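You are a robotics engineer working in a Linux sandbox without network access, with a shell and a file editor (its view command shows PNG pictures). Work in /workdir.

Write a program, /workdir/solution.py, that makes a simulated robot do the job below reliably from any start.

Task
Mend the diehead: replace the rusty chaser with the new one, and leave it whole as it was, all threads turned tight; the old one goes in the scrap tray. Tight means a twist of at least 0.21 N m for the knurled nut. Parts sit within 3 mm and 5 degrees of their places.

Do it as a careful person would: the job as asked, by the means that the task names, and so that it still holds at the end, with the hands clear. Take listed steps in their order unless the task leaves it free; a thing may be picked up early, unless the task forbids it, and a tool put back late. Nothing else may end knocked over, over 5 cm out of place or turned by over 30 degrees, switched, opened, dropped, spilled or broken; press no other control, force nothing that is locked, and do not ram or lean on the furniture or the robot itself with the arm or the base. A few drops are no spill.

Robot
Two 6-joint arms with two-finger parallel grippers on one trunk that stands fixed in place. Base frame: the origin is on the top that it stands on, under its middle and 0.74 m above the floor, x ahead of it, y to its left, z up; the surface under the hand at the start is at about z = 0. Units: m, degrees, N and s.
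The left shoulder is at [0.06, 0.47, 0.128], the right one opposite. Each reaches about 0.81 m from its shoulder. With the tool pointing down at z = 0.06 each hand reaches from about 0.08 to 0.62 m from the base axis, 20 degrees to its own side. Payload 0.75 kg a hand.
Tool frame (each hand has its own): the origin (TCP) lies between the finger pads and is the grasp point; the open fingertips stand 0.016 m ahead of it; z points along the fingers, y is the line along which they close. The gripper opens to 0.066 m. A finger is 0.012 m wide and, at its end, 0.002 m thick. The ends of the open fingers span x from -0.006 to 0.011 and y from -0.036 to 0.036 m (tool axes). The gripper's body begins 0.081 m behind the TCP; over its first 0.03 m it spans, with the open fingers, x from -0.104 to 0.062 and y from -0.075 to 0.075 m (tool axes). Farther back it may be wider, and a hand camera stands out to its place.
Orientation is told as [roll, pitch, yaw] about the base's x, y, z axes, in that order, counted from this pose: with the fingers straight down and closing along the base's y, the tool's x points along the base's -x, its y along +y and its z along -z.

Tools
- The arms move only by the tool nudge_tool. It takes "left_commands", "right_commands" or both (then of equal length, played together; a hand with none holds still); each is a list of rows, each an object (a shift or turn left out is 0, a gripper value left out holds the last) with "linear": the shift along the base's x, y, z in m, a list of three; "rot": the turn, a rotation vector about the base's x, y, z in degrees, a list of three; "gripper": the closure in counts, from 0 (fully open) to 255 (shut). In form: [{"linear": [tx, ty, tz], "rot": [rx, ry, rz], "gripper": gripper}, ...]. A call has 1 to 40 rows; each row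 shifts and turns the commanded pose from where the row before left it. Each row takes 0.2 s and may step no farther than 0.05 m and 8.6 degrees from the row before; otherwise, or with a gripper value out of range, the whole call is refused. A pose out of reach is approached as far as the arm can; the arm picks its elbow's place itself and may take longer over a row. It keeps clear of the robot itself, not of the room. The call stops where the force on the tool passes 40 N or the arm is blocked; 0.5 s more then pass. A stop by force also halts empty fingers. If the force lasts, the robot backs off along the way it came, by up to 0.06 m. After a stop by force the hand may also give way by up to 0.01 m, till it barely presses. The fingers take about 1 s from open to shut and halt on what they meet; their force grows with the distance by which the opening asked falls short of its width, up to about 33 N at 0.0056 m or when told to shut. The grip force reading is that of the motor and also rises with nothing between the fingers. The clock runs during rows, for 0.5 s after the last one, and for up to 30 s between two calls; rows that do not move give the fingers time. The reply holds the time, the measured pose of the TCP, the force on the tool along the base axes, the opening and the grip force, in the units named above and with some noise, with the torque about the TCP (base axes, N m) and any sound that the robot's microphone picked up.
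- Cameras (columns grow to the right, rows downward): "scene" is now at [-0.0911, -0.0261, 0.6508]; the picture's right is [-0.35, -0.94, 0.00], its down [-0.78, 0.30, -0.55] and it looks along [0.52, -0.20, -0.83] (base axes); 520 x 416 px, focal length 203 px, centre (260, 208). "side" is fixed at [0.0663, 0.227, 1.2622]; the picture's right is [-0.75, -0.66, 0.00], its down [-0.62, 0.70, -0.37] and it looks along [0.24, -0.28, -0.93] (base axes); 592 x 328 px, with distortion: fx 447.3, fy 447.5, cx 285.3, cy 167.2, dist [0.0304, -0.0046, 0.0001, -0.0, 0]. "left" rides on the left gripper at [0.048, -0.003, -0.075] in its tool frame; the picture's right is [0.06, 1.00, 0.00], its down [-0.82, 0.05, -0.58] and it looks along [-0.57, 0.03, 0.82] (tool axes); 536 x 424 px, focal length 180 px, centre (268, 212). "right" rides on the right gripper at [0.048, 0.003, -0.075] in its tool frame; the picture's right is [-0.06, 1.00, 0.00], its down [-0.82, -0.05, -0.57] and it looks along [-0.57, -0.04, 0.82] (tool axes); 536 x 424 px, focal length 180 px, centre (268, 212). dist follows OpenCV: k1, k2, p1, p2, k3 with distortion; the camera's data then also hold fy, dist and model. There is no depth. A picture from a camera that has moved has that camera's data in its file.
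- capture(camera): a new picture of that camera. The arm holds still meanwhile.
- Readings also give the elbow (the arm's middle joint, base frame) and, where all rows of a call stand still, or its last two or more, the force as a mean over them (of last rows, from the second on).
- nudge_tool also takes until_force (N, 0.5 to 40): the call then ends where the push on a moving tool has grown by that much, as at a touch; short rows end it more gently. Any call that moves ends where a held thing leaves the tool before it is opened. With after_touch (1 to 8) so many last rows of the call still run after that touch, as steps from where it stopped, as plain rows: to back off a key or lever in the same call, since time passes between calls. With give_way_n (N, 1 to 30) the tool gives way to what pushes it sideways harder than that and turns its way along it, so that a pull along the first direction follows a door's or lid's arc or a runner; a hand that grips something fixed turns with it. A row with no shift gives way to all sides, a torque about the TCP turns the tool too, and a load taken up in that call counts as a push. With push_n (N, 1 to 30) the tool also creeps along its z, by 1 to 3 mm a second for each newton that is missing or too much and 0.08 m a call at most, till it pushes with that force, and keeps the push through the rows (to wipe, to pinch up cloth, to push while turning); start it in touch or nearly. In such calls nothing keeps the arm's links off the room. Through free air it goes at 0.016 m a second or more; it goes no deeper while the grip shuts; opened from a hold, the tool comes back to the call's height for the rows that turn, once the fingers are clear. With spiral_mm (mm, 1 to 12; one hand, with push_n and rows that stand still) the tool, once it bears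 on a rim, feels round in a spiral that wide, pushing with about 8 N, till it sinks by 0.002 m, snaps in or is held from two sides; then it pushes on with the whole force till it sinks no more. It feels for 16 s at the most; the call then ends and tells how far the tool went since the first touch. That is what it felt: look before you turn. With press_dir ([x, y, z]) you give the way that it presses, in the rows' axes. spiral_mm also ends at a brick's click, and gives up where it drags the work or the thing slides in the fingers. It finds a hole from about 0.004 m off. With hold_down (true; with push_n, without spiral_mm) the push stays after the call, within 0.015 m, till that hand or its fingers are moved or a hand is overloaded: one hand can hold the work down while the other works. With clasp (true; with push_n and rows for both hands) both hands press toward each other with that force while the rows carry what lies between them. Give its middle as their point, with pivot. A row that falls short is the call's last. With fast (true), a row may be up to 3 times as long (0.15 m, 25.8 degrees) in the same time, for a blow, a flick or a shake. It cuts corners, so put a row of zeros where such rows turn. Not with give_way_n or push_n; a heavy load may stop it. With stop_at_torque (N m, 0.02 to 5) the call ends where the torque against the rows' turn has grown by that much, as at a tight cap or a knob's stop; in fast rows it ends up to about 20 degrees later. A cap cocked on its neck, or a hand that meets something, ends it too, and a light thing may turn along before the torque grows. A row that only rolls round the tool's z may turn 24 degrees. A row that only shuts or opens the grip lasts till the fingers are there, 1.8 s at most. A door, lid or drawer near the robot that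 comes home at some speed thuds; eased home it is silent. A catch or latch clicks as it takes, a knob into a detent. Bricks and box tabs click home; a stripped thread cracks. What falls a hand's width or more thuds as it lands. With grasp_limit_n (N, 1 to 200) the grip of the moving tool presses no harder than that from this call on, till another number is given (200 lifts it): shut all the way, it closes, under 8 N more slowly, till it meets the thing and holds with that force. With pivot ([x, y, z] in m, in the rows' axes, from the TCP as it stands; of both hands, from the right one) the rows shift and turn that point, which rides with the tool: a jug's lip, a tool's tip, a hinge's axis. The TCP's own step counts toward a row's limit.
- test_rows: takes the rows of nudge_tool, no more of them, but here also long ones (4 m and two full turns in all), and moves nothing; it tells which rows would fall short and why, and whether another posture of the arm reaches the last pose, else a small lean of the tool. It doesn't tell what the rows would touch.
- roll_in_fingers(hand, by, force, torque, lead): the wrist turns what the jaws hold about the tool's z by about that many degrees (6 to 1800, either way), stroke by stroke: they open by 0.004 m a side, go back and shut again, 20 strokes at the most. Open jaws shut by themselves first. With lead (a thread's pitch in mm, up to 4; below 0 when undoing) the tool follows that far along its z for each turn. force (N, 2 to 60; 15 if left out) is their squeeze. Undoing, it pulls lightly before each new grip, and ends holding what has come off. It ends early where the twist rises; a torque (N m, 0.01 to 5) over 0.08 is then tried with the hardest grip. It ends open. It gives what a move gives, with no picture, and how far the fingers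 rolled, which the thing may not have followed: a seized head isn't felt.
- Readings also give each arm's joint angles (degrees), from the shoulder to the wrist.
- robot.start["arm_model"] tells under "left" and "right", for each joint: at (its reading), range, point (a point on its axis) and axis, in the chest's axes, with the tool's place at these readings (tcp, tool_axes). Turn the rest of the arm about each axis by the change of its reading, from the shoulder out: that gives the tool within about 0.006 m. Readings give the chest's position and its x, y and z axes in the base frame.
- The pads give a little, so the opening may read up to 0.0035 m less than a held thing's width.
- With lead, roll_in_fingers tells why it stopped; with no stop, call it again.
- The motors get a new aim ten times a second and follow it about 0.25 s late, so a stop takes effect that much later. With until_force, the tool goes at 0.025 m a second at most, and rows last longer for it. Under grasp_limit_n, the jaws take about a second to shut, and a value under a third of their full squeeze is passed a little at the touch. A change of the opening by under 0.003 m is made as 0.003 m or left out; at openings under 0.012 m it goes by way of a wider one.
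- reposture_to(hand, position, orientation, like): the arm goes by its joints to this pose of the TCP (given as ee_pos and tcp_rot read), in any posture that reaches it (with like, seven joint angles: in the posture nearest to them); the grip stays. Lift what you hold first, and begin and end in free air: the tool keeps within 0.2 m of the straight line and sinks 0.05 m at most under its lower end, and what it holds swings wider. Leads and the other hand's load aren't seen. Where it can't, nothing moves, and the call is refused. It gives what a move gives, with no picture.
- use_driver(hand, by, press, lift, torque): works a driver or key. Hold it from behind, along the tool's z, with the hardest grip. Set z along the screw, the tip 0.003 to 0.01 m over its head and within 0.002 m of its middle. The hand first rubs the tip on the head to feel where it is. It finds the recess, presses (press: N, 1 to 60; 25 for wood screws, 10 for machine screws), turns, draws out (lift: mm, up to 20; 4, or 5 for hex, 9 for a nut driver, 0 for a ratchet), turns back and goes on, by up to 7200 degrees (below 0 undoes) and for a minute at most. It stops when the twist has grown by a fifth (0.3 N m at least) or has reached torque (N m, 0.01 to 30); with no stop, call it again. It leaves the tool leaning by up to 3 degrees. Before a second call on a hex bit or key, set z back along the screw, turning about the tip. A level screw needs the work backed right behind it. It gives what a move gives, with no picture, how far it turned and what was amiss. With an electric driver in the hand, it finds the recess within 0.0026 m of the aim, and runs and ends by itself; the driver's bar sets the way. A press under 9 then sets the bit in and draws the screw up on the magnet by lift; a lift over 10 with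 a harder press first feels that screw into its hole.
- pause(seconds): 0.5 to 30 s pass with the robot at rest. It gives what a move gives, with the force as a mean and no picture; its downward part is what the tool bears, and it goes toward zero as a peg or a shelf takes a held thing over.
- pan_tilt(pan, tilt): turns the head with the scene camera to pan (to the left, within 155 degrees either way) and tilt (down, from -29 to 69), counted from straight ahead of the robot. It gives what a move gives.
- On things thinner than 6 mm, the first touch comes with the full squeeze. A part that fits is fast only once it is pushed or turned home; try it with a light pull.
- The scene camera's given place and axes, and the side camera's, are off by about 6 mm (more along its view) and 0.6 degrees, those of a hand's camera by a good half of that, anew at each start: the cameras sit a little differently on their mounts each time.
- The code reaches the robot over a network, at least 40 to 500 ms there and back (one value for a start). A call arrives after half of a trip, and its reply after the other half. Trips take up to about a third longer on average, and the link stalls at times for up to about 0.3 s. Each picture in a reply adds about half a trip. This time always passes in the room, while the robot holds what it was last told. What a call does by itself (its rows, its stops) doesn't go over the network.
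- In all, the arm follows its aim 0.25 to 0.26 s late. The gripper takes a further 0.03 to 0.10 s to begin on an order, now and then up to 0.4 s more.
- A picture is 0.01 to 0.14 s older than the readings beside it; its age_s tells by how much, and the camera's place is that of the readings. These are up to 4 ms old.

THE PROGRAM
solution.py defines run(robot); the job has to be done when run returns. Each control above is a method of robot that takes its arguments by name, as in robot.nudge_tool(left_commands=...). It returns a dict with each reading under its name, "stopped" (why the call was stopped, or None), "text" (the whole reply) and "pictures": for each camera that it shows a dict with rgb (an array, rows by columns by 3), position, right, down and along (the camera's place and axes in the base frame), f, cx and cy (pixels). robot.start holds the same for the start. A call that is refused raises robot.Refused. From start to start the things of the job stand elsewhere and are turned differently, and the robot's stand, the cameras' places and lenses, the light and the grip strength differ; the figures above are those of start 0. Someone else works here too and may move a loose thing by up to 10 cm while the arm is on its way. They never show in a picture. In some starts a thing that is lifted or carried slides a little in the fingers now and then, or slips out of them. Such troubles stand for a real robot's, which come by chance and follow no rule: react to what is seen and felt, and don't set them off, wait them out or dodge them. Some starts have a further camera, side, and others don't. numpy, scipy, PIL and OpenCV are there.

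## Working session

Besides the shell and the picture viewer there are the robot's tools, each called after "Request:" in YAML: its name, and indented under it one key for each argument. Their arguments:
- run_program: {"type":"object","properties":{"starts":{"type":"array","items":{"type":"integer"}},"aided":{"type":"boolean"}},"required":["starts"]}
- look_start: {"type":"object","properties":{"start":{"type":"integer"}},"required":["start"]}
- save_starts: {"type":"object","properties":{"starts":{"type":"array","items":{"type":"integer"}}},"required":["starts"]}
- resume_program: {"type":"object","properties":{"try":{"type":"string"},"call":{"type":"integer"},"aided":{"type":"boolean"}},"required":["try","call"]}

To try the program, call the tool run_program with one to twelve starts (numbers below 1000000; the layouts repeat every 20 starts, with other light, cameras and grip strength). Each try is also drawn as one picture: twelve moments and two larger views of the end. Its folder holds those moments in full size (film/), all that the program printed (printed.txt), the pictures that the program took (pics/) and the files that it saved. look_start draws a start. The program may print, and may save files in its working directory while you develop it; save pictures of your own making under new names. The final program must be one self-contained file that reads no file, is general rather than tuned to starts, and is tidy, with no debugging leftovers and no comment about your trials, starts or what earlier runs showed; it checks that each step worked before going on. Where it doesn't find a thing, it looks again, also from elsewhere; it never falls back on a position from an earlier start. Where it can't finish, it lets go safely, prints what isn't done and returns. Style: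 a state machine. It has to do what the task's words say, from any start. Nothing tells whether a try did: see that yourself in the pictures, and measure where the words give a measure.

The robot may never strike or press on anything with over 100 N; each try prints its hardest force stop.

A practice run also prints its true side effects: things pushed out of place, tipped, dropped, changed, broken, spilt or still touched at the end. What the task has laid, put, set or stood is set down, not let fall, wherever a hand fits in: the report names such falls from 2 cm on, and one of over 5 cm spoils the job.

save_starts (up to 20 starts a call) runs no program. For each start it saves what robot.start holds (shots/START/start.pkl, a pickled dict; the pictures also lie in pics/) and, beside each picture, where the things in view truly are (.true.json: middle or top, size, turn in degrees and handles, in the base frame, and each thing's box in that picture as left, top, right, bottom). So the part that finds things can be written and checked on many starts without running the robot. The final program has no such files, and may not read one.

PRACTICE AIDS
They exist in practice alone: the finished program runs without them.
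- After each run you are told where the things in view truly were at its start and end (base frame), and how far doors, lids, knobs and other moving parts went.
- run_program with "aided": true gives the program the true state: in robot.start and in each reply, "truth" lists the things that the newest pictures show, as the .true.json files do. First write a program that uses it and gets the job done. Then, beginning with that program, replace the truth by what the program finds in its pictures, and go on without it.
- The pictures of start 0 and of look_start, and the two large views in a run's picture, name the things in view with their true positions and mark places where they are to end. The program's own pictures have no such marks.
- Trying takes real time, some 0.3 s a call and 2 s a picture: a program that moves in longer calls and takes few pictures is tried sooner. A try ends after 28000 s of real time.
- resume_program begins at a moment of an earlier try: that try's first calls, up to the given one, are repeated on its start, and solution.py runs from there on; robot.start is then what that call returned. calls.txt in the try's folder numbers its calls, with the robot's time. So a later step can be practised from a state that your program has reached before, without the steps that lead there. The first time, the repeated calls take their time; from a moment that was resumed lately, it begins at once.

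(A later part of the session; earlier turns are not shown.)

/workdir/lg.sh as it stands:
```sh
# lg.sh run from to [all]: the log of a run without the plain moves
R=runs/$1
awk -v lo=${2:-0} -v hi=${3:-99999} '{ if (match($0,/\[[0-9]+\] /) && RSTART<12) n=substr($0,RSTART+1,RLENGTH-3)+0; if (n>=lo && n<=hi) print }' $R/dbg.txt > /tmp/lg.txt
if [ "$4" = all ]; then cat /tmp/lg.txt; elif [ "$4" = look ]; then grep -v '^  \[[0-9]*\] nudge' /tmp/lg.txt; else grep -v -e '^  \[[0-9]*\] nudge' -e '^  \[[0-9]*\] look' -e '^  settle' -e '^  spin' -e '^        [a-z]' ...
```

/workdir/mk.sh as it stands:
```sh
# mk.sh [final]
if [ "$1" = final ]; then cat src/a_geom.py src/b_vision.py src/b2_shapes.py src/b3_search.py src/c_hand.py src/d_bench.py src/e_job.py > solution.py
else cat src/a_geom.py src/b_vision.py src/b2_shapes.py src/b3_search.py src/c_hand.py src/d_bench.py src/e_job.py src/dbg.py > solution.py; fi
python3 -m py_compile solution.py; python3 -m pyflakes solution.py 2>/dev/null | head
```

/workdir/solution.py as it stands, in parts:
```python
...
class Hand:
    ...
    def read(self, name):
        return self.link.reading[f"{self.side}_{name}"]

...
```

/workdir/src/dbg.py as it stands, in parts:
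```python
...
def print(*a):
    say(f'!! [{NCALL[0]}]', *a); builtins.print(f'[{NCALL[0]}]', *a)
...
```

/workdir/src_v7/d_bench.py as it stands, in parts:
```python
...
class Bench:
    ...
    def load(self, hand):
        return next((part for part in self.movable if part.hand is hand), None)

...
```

Request:
run_program:
  starts: [327,328,329,330,331,332,333,334,335,336,337,338]
  aided: true

```text
start 327: the program ran to its end; ended at 1378 s after 698 calls; force stops 0; side effects: none; picture: runs/048_start327/film.png
truly, at the start (base frame, m): chaser middle [0.381, 0.009, 0.045], turned -45.0 degrees; chaser middle [0.381, 0.057, 0.045], turned 45.0 degrees; new chaser middle [0.253, 0.143, 0.015], turned -32.0 degrees; die head cover middle [0.357, 0.033, 0.07], turned -90.0 degrees; pipe guide middle [0.357, 0.033, 0.077], turned -90.0 degrees; knurled nut middle [0.357, 0.078, 0.086], turned -90.0 degrees; knurled nut middle [0.357, -0.012, 0.086], turned -90.0 degrees; scrap tray top [0.229, -0.139, 0.004], turned -81.0 degrees; stop rod middle [0.424, 0.25, 0.059], turned -90.0 degrees; taper shank middle [0.337, 0.29, 0.047], turned -90.0 degrees; planet pin middle [0.25, 0.235, 0.036], turned -90.0 degrees; sun gear spindle middle [0.424, 0.33, 0.058], turned -90.0 degrees; planet pin middle [0.25, 0.282, 0.036], turned -90.0 degrees; planet pin middle [0.25, 0.329, 0.036], turned -90.0 degrees; scrap tray middle [0.229, -0.139, 0.015], turned -81.0 degrees; red banded die middle [0.345, -0.26, 0.007], turned -90.0 degrees
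truly, at the end (base frame, m): chaser middle [0.381, 0.009, 0.045], turned -45.0 degrees; new chaser middle [0.333, 0.058, 0.045], turned 135.0 degrees; die head cover middle [0.357, 0.033, 0.07], turned -90.0 degrees; pipe guide middle [0.357, 0.033, 0.077], turned -89.0 degrees; knurled nut middle [0.357, 0.078, 0.086], turned 174.0 degrees; knurled nut middle [0.357, -0.012, 0.086], turned 89.0 degrees; rusty chaser middle [0.232, -0.143, 0.019], turned 98.0 degrees; scrap tray top [0.229, -0.139, 0.004], turned -81.0 degrees; red ringed tap middle [0.272, -0.344, 0.054], turned -90.0 degrees; blue ringed tap middle [0.337, -0.344, 0.064], turned -90.0 degrees; planet pin middle [0.25, 0.329, 0.036], turned -90.0 degrees; planet pin middle [0.25, 0.282, 0.036], turned -90.0 degrees; rod buffer middle [0.25, 0.382, 0.023], turned -90.0 degrees; planet pin middle [0.25, 0.235, 0.036], turned -90.0 degrees; taper shank middle [0.337, 0.29, 0.047], turned -90.0 degrees; thrust collar middle [0.25, 0.438, 0.016], turned -90.0 degrees
[531] The left nut is tight at 0.45 N m.
[657] The right nut is tight at 0.52 N m.
[698] Done: the new chaser is in, the die head is whole and the rusty chaser is in the scrap tray.
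[698] END None t=1378 cpu=38

start 328: the program ran to its end; ended at 1342 s after 667 calls; force stops 0; side effects: none; picture: runs/048_start328/film.png
truly, at the start (base frame, m): chaser middle [0.331, 0.009, 0.045], turned -45.0 degrees; chaser middle [0.331, 0.057, 0.045], turned 45.0 degrees; new chaser middle [0.335, 0.115, 0.015], turned -10.0 degrees; chaser middle [0.283, 0.009, 0.045], turned -135.0 degrees; die head cover middle [0.307, 0.033, 0.07], turned -90.0 degrees; pipe guide middle [0.307, 0.033, 0.077], turned -90.0 degrees; knurled nut middle [0.307, 0.078, 0.086], turned -90.0 degrees; knurled nut middle [0.307, -0.012, 0.086], turned -90.0 degrees; rusty chaser middle [0.283, 0.057, 0.045], turned 135.0 degrees; scrap tray top [0.365, -0.126, 0.004], turned 15.0 degrees; stop rod middle [0.374, 0.25, 0.059], turned -90.0 degrees; taper shank middle [0.287, 0.29, 0.047], turned -90.0 degrees; scrap tray middle [0.365, -0.126, 0.015], turned 15.0 degrees; planet pin middle [0.2, 0.235, 0.036], turned -90.0 degrees; sun gear spindle middle [0.374, 0.33, 0.058], turned -90.0 degrees; planet pin middle [0.2, 0.282, 0.036], turned -90.0 degrees
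truly, at the end (base frame, m): chaser middle [0.331, 0.009, 0.045], turned -45.0 degrees; new chaser middle [0.283, 0.057, 0.045], turned 135.0 degrees; die head cover middle [0.307, 0.033, 0.07], turned -90.0 degrees; pipe guide middle [0.307, 0.033, 0.077], turned -89.0 degrees; knurled nut middle [0.307, 0.078, 0.086], turned 170.0 degrees; knurled nut middle [0.307, -0.012, 0.086], turned -18.0 degrees; rusty chaser middle [0.365, -0.125, 0.019], turned 105.0 degrees; scrap tray top [0.365, -0.126, 0.004], turned 15.0 degrees; blue ringed tap middle [0.287, -0.344, 0.064], turned -90.0 degrees; red ringed tap middle [0.222, -0.344, 0.054], turned -90.0 degrees; planet pin middle [0.2, 0.329, 0.036], turned -90.0 degrees; taper shank middle [0.287, 0.29, 0.047], turned -90.0 degrees; yellow ringed tap middle [0.352, -0.344, 0.049], turned -90.0 degrees; planet pin middle [0.2, 0.282, 0.036], turned -90.0 degrees; rod buffer middle [0.2, 0.382, 0.023], turned -90.0 degrees; sun gear spindle middle [0.374, 0.33, 0.058], turned -90.0 degrees
[483] The left nut is tight at 0.50 N m.
[624] The right nut is tight at 0.46 N m.
[667] Done: the new chaser is in, the die head is whole and the rusty chaser is in the scrap tray.
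[667] END None t=1342 cpu=32

start 329: the program ran to its end; ended at 1430 s after 708 calls; force stops 0; side effects: none; picture: runs/048_start329/film.png
truly, at the start (base frame, m): chaser middle [0.331, 0.009, 0.045], turned -45.0 degrees; chaser middle [0.331, 0.057, 0.045], turned 45.0 degrees; new chaser middle [0.366, 0.173, 0.015], turned -129.0 degrees; die head cover middle [0.307, 0.033, 0.07], turned -90.0 degrees; pipe guide middle [0.307, 0.033, 0.077], turned -90.0 degrees; knurled nut middle [0.307, 0.078, 0.086], turned -90.0 degrees; knurled nut middle [0.307, -0.012, 0.086], turned -90.0 degrees; rusty chaser middle [0.283, 0.057, 0.045], turned 135.0 degrees; scrap tray top [0.3, -0.124, 0.004], turned -88.0 degrees; stop rod middle [0.374, 0.25, 0.059], turned -90.0 degrees; taper shank middle [0.287, 0.29, 0.047], turned -90.0 degrees; scrap tray middle [0.3, -0.124, 0.015], turned -88.0 degrees; planet pin middle [0.2, 0.235, 0.036], turned -90.0 degrees; sun gear spindle middle [0.374, 0.33, 0.058], turned -90.0 degrees; planet pin middle [0.2, 0.282, 0.036], turned -90.0 degrees; planet pin middle [0.2, 0.329, 0.036], turned -90.0 degrees
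truly, at the end (base frame, m): chaser middle [0.331, 0.009, 0.045], turned -45.0 degrees; chaser middle [0.331, 0.057, 0.045], turned 45.0 degrees; new chaser middle [0.283, 0.058, 0.045], turned 135.0 degrees; die head cover middle [0.307, 0.033, 0.07], turned -90.0 degrees; pipe guide middle [0.307, 0.033, 0.077], turned -90.0 degrees; knurled nut middle [0.307, 0.078, 0.086], turned 173.0 degrees; knurled nut middle [0.307, -0.012, 0.086], turned 32.0 degrees; rusty chaser middle [0.301, -0.125, 0.019], turned -177.0 degrees; scrap tray top [0.3, -0.124, 0.004], turned -88.0 degrees; blue ringed tap middle [0.287, -0.344, 0.064], turned -90.0 degrees; red ringed tap middle [0.222, -0.344, 0.054], turned -90.0 degrees; planet pin middle [0.2, 0.329, 0.036], turned -90.0 degrees; taper shank middle [0.287, 0.29, 0.047], turned -90.0 degrees; yellow ringed tap middle [0.352, -0.344, 0.049], turned -90.0 degrees; planet pin middle [0.2, 0.282, 0.036], turned -90.0 degrees; rod buffer middle [0.2, 0.382, 0.023], turned -90.0 degrees
[477] The left nut is tight at 0.43 N m.
[484] fit_nuts: the right nut isn't where it was
[484] LOST right nut last [-136. -203.] [([0.0, 45.0, 86.0], 173.0, 0), ([-191.0, -264.0, 13.0], 17.0, 76)]
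[667] The right nut is tight at 0.43 N m.
[708] Done: the new chaser is in, the die head is whole and the rusty chaser is in the scrap tray.
[708] END None t=1430 cpu=89

start 330: the program ran to its end; ended at 1300 s after 654 calls; force stops 0; side effects: none; picture: runs/048_start330/film.png
truly, at the start (base frame, m): chaser middle [0.331, 0.009, 0.045], turned -45.0 degrees; chaser middle [0.331, 0.057, 0.045], turned 45.0 degrees; new chaser middle [0.424, 0.14, 0.015], turned 45.0 degrees; chaser middle [0.283, 0.009, 0.045], turned -135.0 degrees; die head cover middle [0.307, 0.033, 0.07], turned -90.0 degrees; pipe guide middle [0.307, 0.033, 0.077], turned -90.0 degrees; knurled nut middle [0.307, 0.078, 0.086], turned -90.0 degrees; knurled nut middle [0.307, -0.012, 0.086], turned -90.0 degrees; rusty chaser middle [0.283, 0.057, 0.045], turned 135.0 degrees; scrap tray top [0.329, -0.146, 0.004], turned -96.0 degrees; stop rod middle [0.374, 0.25, 0.059], turned -90.0 degrees; taper shank middle [0.287, 0.29, 0.047], turned -90.0 degrees; sun gear spindle middle [0.374, 0.33, 0.058], turned -90.0 degrees; scrap tray middle [0.329, -0.146, 0.015], turned -96.0 degrees; planet pin middle [0.2, 0.235, 0.036], turned -90.0 degrees; planet pin middle [0.2, 0.282, 0.036], turned -90.0 degrees
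truly, at the end (base frame, m): chaser middle [0.331, 0.009, 0.045], turned -45.0 degrees; chaser middle [0.331, 0.057, 0.045], turned 45.0 degrees; new chaser middle [0.283, 0.057, 0.045], turned 135.0 degrees; die head cover middle [0.307, 0.033, 0.07], turned -90.0 degrees; pipe guide middle [0.307, 0.033, 0.077], turned -89.0 degrees; knurled nut middle [0.307, 0.078, 0.086], turned 179.0 degrees; knurled nut middle [0.307, -0.012, 0.086], turned 119.0 degrees; rusty chaser middle [0.329, -0.145, 0.019], turned 84.0 degrees; scrap tray top [0.329, -0.146, 0.004], turned -96.0 degrees; blue ringed tap middle [0.287, -0.344, 0.064], turned -90.0 degrees; red ringed tap middle [0.222, -0.344, 0.054], turned -90.0 degrees; taper shank middle [0.287, 0.29, 0.047], turned -90.0 degrees; planet pin middle [0.2, 0.329, 0.036], turned -90.0 degrees; yellow ringed tap middle [0.352, -0.344, 0.049], turned -90.0 degrees; sun gear spindle middle [0.374, 0.33, 0.058], turned -90.0 degrees; rod buffer middle [0.2, 0.382, 0.023], turned -90.0 degrees
[489] The left nut is tight at 0.45 N m.
[615] The right nut is tight at 0.43 N m.
[654] Done: the new chaser is in, the die head is whole and the rusty chaser is in the scrap tray.
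[654] END None t=1300 cpu=33

start 331: the program ran to its end; ended at 1261 s after 643 calls; force stops 0; side effects: none; picture: runs/048_start331/film.png
truly, at the start (base frame, m): chaser middle [0.331, 0.009, 0.045], turned -45.0 degrees; chaser middle [0.331, 0.057, 0.045], turned 45.0 degrees; new chaser middle [0.189, 0.129, 0.015], turned 34.0 degrees; die head cover middle [0.307, 0.033, 0.07], turned -90.0 degrees; pipe guide middle [0.307, 0.033, 0.077], turned -90.0 degrees; knurled nut middle [0.307, 0.078, 0.086], turned -90.0 degrees; knurled nut middle [0.307, -0.012, 0.086], turned -90.0 degrees; scrap tray top [0.361, -0.146, 0.004], turned -89.0 degrees; stop rod middle [0.374, 0.25, 0.059], turned -90.0 degrees; taper shank middle [0.287, 0.29, 0.047], turned -90.0 degrees; planet pin middle [0.2, 0.235, 0.036], turned -90.0 degrees; sun gear spindle middle [0.374, 0.33, 0.058], turned -90.0 degrees; scrap tray middle [0.361, -0.146, 0.015], turned -89.0 degrees; planet pin middle [0.2, 0.282, 0.036], turned -90.0 degrees; planet pin middle [0.2, 0.329, 0.036], turned -90.0 degrees; red banded die middle [0.294, -0.26, 0.007], turned -90.0 degrees
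truly, at the end (base frame, m): chaser middle [0.331, 0.009, 0.045], turned -45.0 degrees; chaser middle [0.331, 0.057, 0.045], turned 45.0 degrees; new chaser middle [0.283, 0.057, 0.045], turned 135.0 degrees; die head cover middle [0.307, 0.033, 0.07], turned -90.0 degrees; pipe guide middle [0.307, 0.033, 0.077], turned -90.0 degrees; knurled nut middle [0.307, 0.078, 0.086], turned 167.0 degrees; knurled nut middle [0.307, -0.012, 0.086], turned 107.0 degrees; rusty chaser middle [0.362, -0.144, 0.019], turned 90.0 degrees; scrap tray top [0.361, -0.146, 0.004], turned -89.0 degrees; blue ringed tap middle [0.287, -0.344, 0.064], turned -90.0 degrees; red ringed tap middle [0.222, -0.344, 0.054], turned -90.0 degrees; planet pin middle [0.2, 0.329, 0.036], turned -90.0 degrees; taper shank middle [0.287, 0.29, 0.047], turned -90.0 degrees; rod buffer middle [0.2, 0.382, 0.023], turned -90.0 degrees; planet pin middle [0.2, 0.282, 0.036], turned -90.0 degrees; yellow ringed tap middle [0.352, -0.344, 0.049], turned -90.0 degrees
[469] The left nut is tight at 0.46 N m.
[598] The right nut is tight at 0.49 N m.
[643] Done: the new chaser is in, the die head is whole and the rusty chaser is in the scrap tray.
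[643] END None t=1261 cpu=31

start 332: the program ran to its end; ended at 1301 s after 664 calls; force stops 0; side effects: none; picture: runs/048_start332/film.png
truly, at the start (base frame, m): chaser middle [0.381, -0.041, 0.045], turned -45.0 degrees; chaser middle [0.381, 0.007, 0.045], turned 45.0 degrees; new chaser middle [0.219, 0.0, 0.015], turned -55.0 degrees; die head cover middle [0.357, -0.017, 0.07], turned -90.0 degrees; pipe guide middle [0.357, -0.017, 0.077], turned -90.0 degrees; knurled nut middle [0.357, 0.028, 0.086], turned -90.0 degrees; knurled nut middle [0.357, -0.062, 0.086], turned -90.0 degrees; scrap tray top [0.408, -0.18, 0.004], turned -82.0 degrees; stop rod middle [0.424, 0.2, 0.059], turned -90.0 degrees; planet pin middle [0.25, 0.185, 0.036], turned -90.0 degrees; taper shank middle [0.337, 0.24, 0.047], turned -90.0 degrees; scrap tray middle [0.408, -0.18, 0.015], turned -82.0 degrees; planet pin middle [0.25, 0.232, 0.036], turned -90.0 degrees; blue banded die middle [0.27, -0.31, 0.011], turned -90.0 degrees; red banded die middle [0.345, -0.31, 0.007], turned -90.0 degrees; sun gear spindle middle [0.424, 0.28, 0.058], turned -90.0 degrees
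truly, at the end (base frame, m): chaser middle [0.381, -0.041, 0.045], turned -45.0 degrees; new chaser middle [0.333, 0.008, 0.045], turned 135.0 degrees; die head cover middle [0.357, -0.016, 0.07], turned -90.0 degrees; pipe guide middle [0.357, -0.016, 0.077], turned -89.0 degrees; knurled nut middle [0.357, 0.028, 0.086], turned 113.0 degrees; knurled nut middle [0.357, -0.062, 0.086], turned 108.0 degrees; rusty chaser middle [0.409, -0.179, 0.019], turned 97.0 degrees; scrap tray top [0.408, -0.18, 0.004], turned -82.0 degrees; red ringed tap middle [0.272, -0.394, 0.054], turned -90.0 degrees; blue ringed tap middle [0.337, -0.394, 0.064], turned -90.0 degrees; rod buffer middle [0.25, 0.332, 0.023], turned -90.0 degrees; thrust collar middle [0.25, 0.388, 0.016], turned -90.0 degrees; flanged bush middle [0.25, 0.446, 0.021], turned -90.0 degrees; blue banded die middle [0.27, -0.31, 0.011], turned -90.0 degrees; planet pin middle [0.25, 0.232, 0.036], turned -90.0 degrees; taper shank middle [0.337, 0.24, 0.047], turned -90.0 degrees
[493] The left nut is tight at 0.48 N m.
[612] The right nut is tight at 0.47 N m.
[664] Done: the new chaser is in, the die head is whole and the rusty chaser is in the scrap tray.
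[664] END None t=1301 cpu=33

start 333: the program ran to its end; ended at 1436 s after 668 calls; force stops 0; side effects: none; picture: runs/048_start333/film.png
truly, at the start (base frame, m): chaser middle [0.331, 0.009, 0.045], turned -45.0 degrees; chaser middle [0.331, 0.057, 0.045], turned 45.0 degrees; new chaser middle [0.383, 0.178, 0.015], turned -167.0 degrees; die head cover middle [0.307, 0.033, 0.07], turned -90.0 degrees; pipe guide middle [0.307, 0.033, 0.077], turned -90.0 degrees; knurled nut middle [0.307, 0.078, 0.086], turned -90.0 degrees; knurled nut middle [0.307, -0.012, 0.086], turned -90.0 degrees; rusty chaser middle [0.283, 0.057, 0.045], turned 135.0 degrees; scrap tray top [0.354, -0.156, 0.004], turned -90.0 degrees; stop rod middle [0.374, 0.25, 0.059], turned -90.0 degrees; taper shank middle [0.287, 0.29, 0.047], turned -90.0 degrees; planet pin middle [0.2, 0.235, 0.036], turned -90.0 degrees; scrap tray middle [0.354, -0.156, 0.015], turned -90.0 degrees; planet pin middle [0.2, 0.282, 0.036], turned -90.0 degrees; sun gear spindle middle [0.374, 0.33, 0.058], turned -90.0 degrees; planet pin middle [0.2, 0.329, 0.036], turned -90.0 degrees
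truly, at the end (base frame, m): chaser middle [0.331, 0.009, 0.045], turned -45.0 degrees; chaser middle [0.331, 0.057, 0.045], turned 45.0 degrees; new chaser middle [0.283, 0.058, 0.045], turned 135.0 degrees; die head cover middle [0.307, 0.033, 0.07], turned -90.0 degrees; pipe guide middle [0.307, 0.033, 0.077], turned -90.0 degrees; knurled nut middle [0.307, 0.078, 0.086], turned 171.0 degrees; knurled nut middle [0.307, -0.012, 0.086], turned -15.0 degrees; rusty chaser middle [0.357, -0.154, 0.019], turned 90.0 degrees; scrap tray top [0.354, -0.156, 0.004], turned -90.0 degrees; blue ringed tap middle [0.287, -0.344, 0.064], turned -90.0 degrees; red ringed tap middle [0.222, -0.344, 0.054], turned -90.0 degrees; planet pin middle [0.2, 0.329, 0.036], turned -90.0 degrees; yellow ringed tap middle [0.352, -0.344, 0.049], turned -90.0 degrees; taper shank middle [0.287, 0.29, 0.047], turned -90.0 degrees; rod buffer middle [0.2, 0.382, 0.023], turned -90.0 degrees; planet pin middle [0.2, 0.282, 0.036], turned -90.0 degrees
[489] The left nut is tight at 0.44 N m.
[627] The right nut is tight at 0.48 N m.
[668] Done: the new chaser is in, the die head is whole and the rusty chaser is in the scrap tray.
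[668] END None t=1436 cpu=33

start 334: the program ran to its end; ended at 1338 s after 644 calls; force stops 0; side effects: none; picture: runs/048_start334/film.png
truly, at the start (base frame, m): chaser middle [0.381, -0.041, 0.045], turned -45.0 degrees; chaser middle [0.381, 0.007, 0.045], turned 45.0 degrees; new chaser middle [0.337, 0.114, 0.015], turned -21.0 degrees; die head cover middle [0.357, -0.017, 0.07], turned -90.0 degrees; pipe guide middle [0.357, -0.017, 0.077], turned -90.0 degrees; knurled nut middle [0.357, 0.028, 0.086], turned -90.0 degrees; knurled nut middle [0.357, -0.062, 0.086], turned -90.0 degrees; scrap tray top [0.318, -0.196, 0.004], turned -98.0 degrees; stop rod middle [0.424, 0.2, 0.059], turned -90.0 degrees; scrap tray middle [0.318, -0.196, 0.015], turned -98.0 degrees; planet pin middle [0.25, 0.185, 0.036], turned -90.0 degrees; taper shank middle [0.337, 0.24, 0.047], turned -90.0 degrees; planet pin middle [0.25, 0.232, 0.036], turned -90.0 degrees; blue banded die middle [0.27, -0.31, 0.011], turned -90.0 degrees; red banded die middle [0.344, -0.31, 0.007], turned -90.0 degrees; blue ringed tap middle [0.337, -0.394, 0.064], turned -90.0 degrees
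truly, at the end (base frame, m): chaser middle [0.381, -0.041, 0.045], turned -45.0 degrees; chaser middle [0.381, 0.007, 0.045], turned 45.0 degrees; new chaser middle [0.333, 0.007, 0.045], turned 135.0 degrees; die head cover middle [0.357, -0.017, 0.07], turned -90.0 degrees; pipe guide middle [0.357, -0.017, 0.077], turned -92.0 degrees; knurled nut middle [0.357, 0.028, 0.086], turned 115.0 degrees; knurled nut middle [0.357, -0.062, 0.086], turned 110.0 degrees; rusty chaser middle [0.318, -0.195, 0.019], turned 82.0 degrees; scrap tray top [0.318, -0.196, 0.004], turned -98.0 degrees; red ringed tap middle [0.272, -0.394, 0.054], turned -90.0 degrees; blue ringed tap middle [0.337, -0.394, 0.064], turned -90.0 degrees; rod buffer middle [0.25, 0.332, 0.023], turned -90.0 degrees; planet pin middle [0.25, 0.279, 0.036], turned -90.0 degrees; thrust collar middle [0.25, 0.388, 0.016], turned -90.0 degrees; flanged bush middle [0.25, 0.446, 0.021], turned -90.0 degrees; blue banded die middle [0.27, -0.31, 0.011], turned -90.0 degrees
[480] The left nut is tight at 0.45 N m.
[601] The right nut is tight at 0.43 N m.
[644] Done: the new chaser is in, the die head is whole and the rusty chaser is in the scrap tray.
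[644] END None t=1338 cpu=32

start 335: the program ran to its end; ended at 1367 s after 688 calls; force stops 0; side effects: none; picture: runs/048_start335/film.png
truly, at the start (base frame, m): chaser middle [0.381, -0.091, 0.045], turned -45.0 degrees; new chaser middle [0.267, -0.05, 0.015], turned 50.0 degrees; die head cover middle [0.357, -0.067, 0.07], turned -90.0 degrees; pipe guide middle [0.357, -0.067, 0.077], turned -90.0 degrees; knurled nut middle [0.357, -0.022, 0.086], turned -90.0 degrees; knurled nut middle [0.357, -0.112, 0.086], turned -90.0 degrees; scrap tray top [0.393, -0.25, 0.004], turned -81.0 degrees; planet pin middle [0.25, 0.135, 0.036], turned -90.0 degrees; stop rod middle [0.424, 0.15, 0.059], turned -90.0 degrees; planet pin middle [0.25, 0.182, 0.036], turned -90.0 degrees; taper shank middle [0.337, 0.19, 0.047], turned -90.0 degrees; planet pin middle [0.25, 0.229, 0.036], turned -90.0 degrees; scrap tray middle [0.393, -0.25, 0.015], turned -81.0 degrees; sun gear spindle middle [0.424, 0.23, 0.058], turned -90.0 degrees; rod buffer middle [0.25, 0.282, 0.023], turned -90.0 degrees; blue banded die middle [0.27, -0.36, 0.011], turned -90.0 degrees
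truly, at the end (base frame, m): chaser middle [0.381, -0.091, 0.045], turned -45.0 degrees; new chaser middle [0.333, -0.042, 0.045], turned 135.0 degrees; die head cover middle [0.357, -0.067, 0.07], turned -90.0 degrees; pipe guide middle [0.357, -0.068, 0.077], turned -90.0 degrees; knurled nut middle [0.357, -0.022, 0.086], turned 107.0 degrees; knurled nut middle [0.357, -0.112, 0.086], turned -117.0 degrees; rusty chaser middle [0.395, -0.25, 0.019], turned 99.0 degrees; scrap tray top [0.393, -0.25, 0.004], turned -81.0 degrees; red ringed tap middle [0.272, -0.444, 0.054], turned -90.0 degrees; blue ringed tap middle [0.337, -0.444, 0.064], turned -90.0 degrees; flanged bush middle [0.25, 0.396, 0.021], turned -90.0 degrees; thrust collar middle [0.25, 0.338, 0.016], turned -90.0 degrees; rod buffer middle [0.25, 0.282, 0.023], turned -90.0 degrees; blue banded die middle [0.27, -0.36, 0.011], turned -90.0 degrees; carrier plate middle [0.377, 0.383, 0.022], turned -90.0 degrees; planet gear middle [0.252, 0.46, 0.023], turned -68.0 degrees
[365] fit_cover: the cover isn't where it was
[365] LOST cover last [-272.  -83.] [([-279.0, -160.0, 11.0], -90.0, 0)]
[523] The left nut is tight at 0.43 N m.
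[651] The right nut is tight at 0.42 N m.
[688] Done: the new chaser is in, the die head is whole and the rusty chaser is in the scrap tray.
[688] END None t=1367 cpu=56

start 336: the program ran to its end; ended at 1420 s after 645 calls; force stops 0; side effects: none; picture: runs/048_start336/film.png
truly, at the start (base frame, m): chaser middle [0.331, -0.041, 0.045], turned -45.0 degrees; chaser middle [0.331, 0.007, 0.045], turned 45.0 degrees; new chaser middle [0.195, 0.047, 0.015], turned -88.0 degrees; chaser middle [0.283, -0.041, 0.045], turned -135.0 degrees; die head cover middle [0.307, -0.017, 0.07], turned -90.0 degrees; pipe guide middle [0.307, -0.017, 0.077], turned -90.0 degrees; knurled nut middle [0.307, 0.028, 0.086], turned -90.0 degrees; knurled nut middle [0.307, -0.062, 0.086], turned -90.0 degrees; scrap tray top [0.188, -0.177, 0.004], turned -68.0 degrees; stop rod middle [0.374, 0.2, 0.059], turned -90.0 degrees; taper shank middle [0.287, 0.24, 0.047], turned -90.0 degrees; planet pin middle [0.2, 0.185, 0.036], turned -90.0 degrees; sun gear spindle middle [0.374, 0.28, 0.058], turned -90.0 degrees; planet pin middle [0.2, 0.232, 0.036], turned -90.0 degrees; blue ringed tap middle [0.287, -0.394, 0.064], turned -90.0 degrees; scrap tray middle [0.188, -0.177, 0.015], turned -68.0 degrees
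truly, at the end (base frame, m): chaser middle [0.331, -0.041, 0.045], turned -45.0 degrees; chaser middle [0.331, 0.007, 0.045], turned 45.0 degrees; new chaser middle [0.283, 0.008, 0.045], turned 135.0 degrees; die head cover middle [0.307, -0.017, 0.07], turned -90.0 degrees; pipe guide middle [0.307, -0.017, 0.077], turned -91.0 degrees; knurled nut middle [0.307, 0.028, 0.086], turned 108.0 degrees; knurled nut middle [0.307, -0.062, 0.086], turned -127.0 degrees; rusty chaser middle [0.188, -0.174, 0.019], turned 112.0 degrees; scrap tray top [0.188, -0.177, 0.004], turned -68.0 degrees; blue ringed tap middle [0.287, -0.394, 0.064], turned -90.0 degrees; red ringed tap middle [0.222, -0.394, 0.054], turned -90.0 degrees; rod buffer middle [0.2, 0.332, 0.023], turned -90.0 degrees; planet pin middle [0.2, 0.279, 0.036], turned -90.0 degrees; yellow ringed tap middle [0.352, -0.394, 0.049], turned -90.0 degrees; thrust collar middle [0.2, 0.388, 0.016], turned -90.0 degrees; taper shank middle [0.287, 0.24, 0.047], turned -90.0 degrees
[464] The left nut is tight at 0.49 N m.
[577] The right nut is tight at 0.42 N m.
[583] fit_guide: the pipe guide isn't where it was
[583] LOST pipe guide last [  37. -148.] [([-24.0, -111.0, 14.0], -91.0, 0)]
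[645] Done: the new chaser is in, the die head is whole and the rusty chaser is in the scrap tray.
[645] END None t=1420 cpu=137

start 337: the program ran to its end; ended at 1331 s after 691 calls; force stops 0; side effects: none; picture: runs/048_start337/film.png
truly, at the start (base frame, m): chaser middle [0.381, -0.041, 0.045], turned -45.0 degrees; chaser middle [0.381, 0.007, 0.045], turned 45.0 degrees; new chaser middle [0.481, -0.005, 0.015], turned -18.0 degrees; die head cover middle [0.357, -0.017, 0.07], turned -90.0 degrees; pipe guide middle [0.357, -0.017, 0.077], turned -90.0 degrees; knurled nut middle [0.357, 0.028, 0.086], turned -90.0 degrees; knurled nut middle [0.357, -0.062, 0.086], turned -90.0 degrees; scrap tray top [0.439, -0.195, 0.004], turned -81.0 degrees; stop rod middle [0.424, 0.2, 0.059], turned -90.0 degrees; planet pin middle [0.25, 0.185, 0.036], turned -90.0 degrees; taper shank middle [0.337, 0.24, 0.047], turned -90.0 degrees; planet pin middle [0.25, 0.232, 0.036], turned -90.0 degrees; sun gear spindle middle [0.424, 0.28, 0.058], turned -90.0 degrees; planet pin middle [0.25, 0.279, 0.036], turned -90.0 degrees; scrap tray middle [0.439, -0.195, 0.015], turned -81.0 degrees; blue banded die middle [0.27, -0.31, 0.011], turned -90.0 degrees
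truly, at the end (base frame, m): chaser middle [0.381, -0.041, 0.045], turned -45.0 degrees; new chaser middle [0.333, 0.008, 0.045], turned 135.0 degrees; die head cover middle [0.357, -0.017, 0.07], turned -90.0 degrees; pipe guide middle [0.357, -0.017, 0.077], turned -91.0 degrees; knurled nut middle [0.357, 0.028, 0.086], turned 107.0 degrees; knurled nut middle [0.357, -0.062, 0.086], turned 120.0 degrees; rusty chaser middle [0.441, -0.195, 0.019], turned 99.0 degrees; scrap tray top [0.44, -0.195, 0.004], turned -81.0 degrees; red ringed tap middle [0.272, -0.394, 0.054], turned -90.0 degrees; blue ringed tap middle [0.337, -0.394, 0.064], turned -90.0 degrees; rod buffer middle [0.25, 0.332, 0.023], turned -90.0 degrees; planet pin middle [0.25, 0.279, 0.036], turned -90.0 degrees; thrust collar middle [0.25, 0.388, 0.016], turned -90.0 degrees; flanged bush middle [0.25, 0.446, 0.021], turned -90.0 degrees; planet pin middle [0.25, 0.232, 0.036], turned -90.0 degrees; blue banded die middle [0.27, -0.31, 0.011], turned -90.0 degrees
[520] The left nut is tight at 0.43 N m.
[648] The right nut is tight at 0.44 N m.
[691] Done: the new chaser is in, the die head is whole and the rusty chaser is in the scrap tray.
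[691] END None t=1331 cpu=35

start 338: the program ran to its end; ended at 1289 s after 613 calls; force stops 0; side effects: none; picture: runs/048_start338/film.png
truly, at the start (base frame, m): chaser middle [0.331, 0.059, 0.045], turned -45.0 degrees; chaser middle [0.331, 0.107, 0.045], turned 45.0 degrees; new chaser middle [0.304, 0.208, 0.015], turned 115.0 degrees; die head cover middle [0.307, 0.083, 0.07], turned -90.0 degrees; pipe guide middle [0.307, 0.083, 0.077], turned -90.0 degrees; knurled nut middle [0.307, 0.128, 0.086], turned -90.0 degrees; knurled nut middle [0.307, 0.038, 0.086], turned -90.0 degrees; scrap tray top [0.302, -0.075, 0.004], turned -91.0 degrees; stop rod middle [0.374, 0.3, 0.059], turned -90.0 degrees; taper shank middle [0.287, 0.34, 0.047], turned -90.0 degrees; sun gear spindle middle [0.374, 0.38, 0.058], turned -90.0 degrees; planet pin middle [0.2, 0.285, 0.036], turned -90.0 degrees; planet pin middle [0.2, 0.332, 0.036], turned -90.0 degrees; scrap tray middle [0.302, -0.075, 0.015], turned -91.0 degrees; planet pin middle [0.2, 0.379, 0.036], turned -90.0 degrees; red banded die middle [0.295, -0.21, 0.007], turned -90.0 degrees
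truly, at the end (base frame, m): chaser middle [0.331, 0.059, 0.045], turned -45.0 degrees; chaser middle [0.331, 0.107, 0.045], turned 45.0 degrees; new chaser middle [0.283, 0.108, 0.045], turned 135.0 degrees; die head cover middle [0.307, 0.083, 0.07], turned -90.0 degrees; pipe guide middle [0.307, 0.083, 0.077], turned -90.0 degrees; knurled nut middle [0.307, 0.128, 0.086], turned 178.0 degrees; knurled nut middle [0.307, 0.038, 0.086], turned 160.0 degrees; rusty chaser middle [0.293, -0.052, 0.019], turned 89.0 degrees; scrap tray top [0.302, -0.075, 0.004], turned -91.0 degrees; blue ringed tap middle [0.287, -0.294, 0.064], turned -90.0 degrees; red ringed tap middle [0.222, -0.294, 0.054], turned -90.0 degrees; taper shank middle [0.287, 0.34, 0.047], turned -90.0 degrees; planet pin middle [0.2, 0.379, 0.036], turned -90.0 degrees; planet pin middle [0.2, 0.332, 0.036], turned -90.0 degrees; yellow ringed tap middle [0.352, -0.294, 0.049], turned -90.0 degrees; stop rod middle [0.374, 0.3, 0.059], turned -90.0 degrees
[62] remove_guide: the left hand was stopped: stopped in row 9 (left hand): the held thing left the tool; the commanded pose is now the measured one
[64] LOST pipe guide last [0. 0.] [([0.0, 0.0, 77.0], -90.0, 0)]
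[469] The left nut is tight at 0.42 N m.
[574] The right nut is tight at 0.43 N m.
[613] Done: the new chaser is in, the die head is whole and the rusty chaser is in the scrap tray.
[613] END None t=1289 cpu=32
```

```bash
cd /workdir; W=190 sh lg.sh 048_start329 479 484 all | head -20; python3 - <<'EOF'
import pickle,glob
for f in sorted(glob.glob('runs/048_start329/dbg/*.pkl')):
    n=int(f[-8:-4])
    if 455<n<490:
        d=pickle.load(open(f,'rb')); print(n,[(t['centre'],t['tilt']) for t in d['truth'] if 'nut' in t['name']])
EOF
```

```text
  [479] look l [ -0.  48. 128.] d [ 0.1  0.1 -0. ] [0. 0. 0.] diehe:51/52 cover:72/81 leftn:31/40
        left nut [ 0. 45. 66.]  yaw -0.0 | err [ 0.  0. -0.] Tyaw 173.0 Ttilt 0
  * [479] sits left nut True
  [480] nudge 2  t=938.9 l [0.3035, 0.0793, 0.1408] [-2.5, -0.4, -96.9] F[0.6, -0.8, -1.3] M[-0.11, -0.05, 0.0] w=0.0477 g=0.0
  [481] nudge 16  t=942.6 l [0.2295, 0.3473, 0.2437] [-1.6, -1.7, -34.3] F[2.2, -2.0, 1.3] M[-0.07, -0.09, 0.0] w=0.0477 g=0.1
  [482] nudge 17  t=946.6 r [0.1776, -0.1663, 0.1367] [-1.3, 0.9, 105.6] F[-1.4, -2.3, -0.6] M[-0.06, 0.03, -0.03] w=0.0481 g=0.1
  [483] nudge 5  t=948.2 r [0.1724, -0.1665, 0.0719] [-0.9, 0.5, 106.1] F[0.2, 0.7, 1.8] M[-0.1, 0.01, -0.02] w=0.0481 g=0.1
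  [484] look r [-136. -201.   72.] d [-0.  0.  0.] [ 0. -0.  0.] diehe:0/0 cover:0/0 leftn:0/0 right:0/40
        right nut [-135.5 -202.7    0. ]  yaw -74.5 | err [56. 61.  7.] Tyaw 17.0 Ttilt 76
  * [484] sight right nut False 0/0 | err [56. 61.  7.] Tyaw 17.0 Ttilt 76
!! [484] fit_nuts: the right nut isn't where it was
CK 484 lost right nut
!! [484] LOST right nut last [-136. -203.] [([0.0, 45.0, 86.0], 173.0, 0), ([-191.0, -264.0, 13.0], 17.0, 76)]
460 [([0.307, 0.078, 0.086], 0), ([0.172, -0.17, 0.02], 0)]
479 [([0.307, 0.078, 0.086], 0), ([0.172, -0.17, 0.02], 0)]
484 [([0.307, 0.078, 0.086], 0), ([0.116, -0.231, 0.013], 76)]
487 [([0.307, 0.078, 0.086], 0), ([0.116, -0.231, 0.013], 76)]
489 [([0.307, 0.078, 0.086], 0), ([0.116, -0.231, 0.013], 76)]
```

```bash
cd /workdir && sh mk.sh final && wc -l solution.py && awk 'length>120' solution.py; python3 -m pycodestyle --max-line-length=120 solution.py 2>&1 | head; grep -n '^# ---' solution.py; grep -n -i -E 'open\(|pickle|truth|start [0-9]|trial|debug|TODO' solution.py; python3 - <<'EOF'
import re,ast
s=open('/workdir/solution.py').read()
print('3+ blanks',[s[:m.start()].count('\n') for m in re.finditer(r'\n\n\n\n',s)])
t=ast.parse(s)
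names=[n.name for n in ast.walk(t) if isinstance(n,(ast.FunctionDef,ast.ClassDef))]+[x.id for n in t.body if isinstance(n,ast.Assign) for x in ast.walk(n.targets[0]) if isinstance(x,ast.Name)]
print('unused',[n for n in names if len(re.findall(r'\b'+n+r'\b',s))<2])
for m in re.finditer(r'^# -{20}',s,re.M): print(repr(s[m.start()-4:m.start()]),end=' ')
EOF
sed -n 1,16p solution.py; tail -62 solution.py
```

```text
1913 solution.py
python3.13: No module named pycodestyle
16:# ---------------------------------------------------------------- geometry
148:# ---------------------------------------------------------------- pictures
328:# ---------------------------------------------------------------- models of the parts
616:# ---------------------------------------------------------------- finding parts in pictures
806:# ---------------------------------------------------------------- one calibrated hand
1109:# ---------------------------------------------------------------- looks and moves on the bench
1729:# ---------------------------------------------------------------- the job
3+ blanks []
unused ['run']
'on\n\n' ')\n\n\n' ')\n\n\n' ')\n\n\n' ']\n\n\n' ')\n\n\n' ')\n\n\n' """Mend the die head: swap its rusty chaser for the new one and put it together again.

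Each hand calibrates itself against the die head with its own camera. All poses are 4 x 4
matrices in the die head's frame (origin on the bench under its middle, the studs on the
y axis) unless said otherwise. Lengths are in metres, angles in radians.
"""

from collections import Counter
from contextlib import suppress
from itertools import product

import cv2
import numpy as np
from scipy.spatial.transform import Rotation

# ---------------------------------------------------------------- geometry
        self.expect(hand, self.tray, 0.03)
        if not (self.sight(hand, self.rusty, 0.03) or self.confirm(self.rusty)):
            self.rusty.done = False
            self.locate(self.rusty)
        return "withdraw" if all(part.done for part in self.movable) else "scrap_rusty_chaser"

    def withdraw(self):
        for hand in self.hands:
            self.retire(hand)
        return "finished"

    def free_hands(self):
        """Set down what a hand still holds after a trouble, or note that it is lost."""
        for hand in self.hands:
            held = self.load(hand)
            if held and not hand.grips(held.grip.width):
                held.pose, held.hand, held.lost = held.place, None, True
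                hand.jaws(held.grip.opening)
            elif held in self.nuts and held.near_seat:
                self.leave_on_stud(held)
            elif held:
                hand.move(raised(hand.pose, 0.025), step=0.005)
                self.park(held)
            elif hand.read("gripper_force") > 5:
                hand.jaws(hand.read("width") + 0.014)

    def give_up(self):
        """Lower what is still held till it touches, let go, withdraw, and tell what isn't done."""
        for hand in self.hands:
            with suppress(Trouble):
                held = self.load(hand)
                if held:
                    hand.move(raised(hand.pose, -held.place[2, 3]), step=0.004, touching=True, until_force=15)
                hand.jaws(WIDE_OPEN)
                self.retire(hand)
        for part in self.movable:
            if not part.done:
                goal = "in the scrap tray" if part is self.rusty else "fitted to the mended die head"
                print(f"Not done: the {part.name} isn't {goal}.")

    def work(self, state):
        """Run the states; before each, free the hands and find what is lost, taking the head apart if it is inside."""
        attempts = Counter()
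        while state != "finished":
            attempts[state] += 1
            if attempts[state] > 10:
                self.give_up()
                return
            try:
                self.free_hands()
                for part in [self.tray, *self.movable]:
                    if part.lost and not self.shut_in(part):
                        self.locate(part)
                        state = "remove_guide" if self.shut_in(part) else state
                state = getattr(self, state)()
            except (Trouble, np.linalg.LinAlgError) as trouble:
                print(f"{state}: {trouble}")
        print("Done: the new chaser is in, the die head is whole and the rusty chaser is in the scrap tray.")


def run(robot):
    Job(robot).work("find_die_head")
```

```bash
cd /workdir && cp solution.py solution_049.py && md5sum solution.py && wc -l solution.py && python3 -c "import ast;ast.parse(open('solution.py').read())" && sed -n 1,60p solution.py
```

```text
3a0f92bd402ac074fa9d556fd4fffb45  solution.py
1913 solution.py
"""Mend the die head: swap its rusty chaser for the new one and put it together again.

Each hand calibrates itself against the die head with its own camera. All poses are 4 x 4
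matrices in the die head's frame (origin on the bench under its middle, the studs on the
y axis) unless said otherwise. Lengths are in metres, angles in radians.
"""

from collections import Counter
from contextlib import suppress
from itertools import product

import cv2
import numpy as np
from scipy.spatial.transform import Rotation

# ---------------------------------------------------------------- geometry

UP = np.array([0.0, 0.0, 1.0])
FINGERS_DOWN = np.diag([-1.0, 1.0, -1.0])


def frame(rot=None, pos=(0.0, 0.0, 0.0)):
    m = np.eye(4)
    if rot is not None:
        m[:3, :3] = rot
    m[:3, 3] = pos
    return m


def inverse(m):
    return frame(m[:3, :3].T, -m[:3, :3].T @ m[:3, 3])


def apply(m, points):
    return np.asarray(points, float) @ m[:3, :3].T + m[:3, 3]


def turn(vector):
    return cv2.Rodrigues(np.asarray(vector, float))[0]


def turn_of(rot):
    return Rotation.from_matrix(rot).as_rotvec()


def nudged(m, twist):
    """The pose m, shifted by twist[:3] and turned about its own origin by twist[3:]."""
    return frame(turn(twist[3:]) @ m[:3, :3], m[:3, 3] + twist[:3])


def gap(a, b):
    """The twist that takes pose b to pose a."""
    return np.r_[a[:3, 3] - b[:3, 3], turn_of(a[:3, :3] @ b[:3, :3].T)]


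def raised(m, dz):
    return frame(m[:3, :3], m[:3, 3] + dz * UP)


def upright(x, y, z=0.0, yaw=0.0):
```

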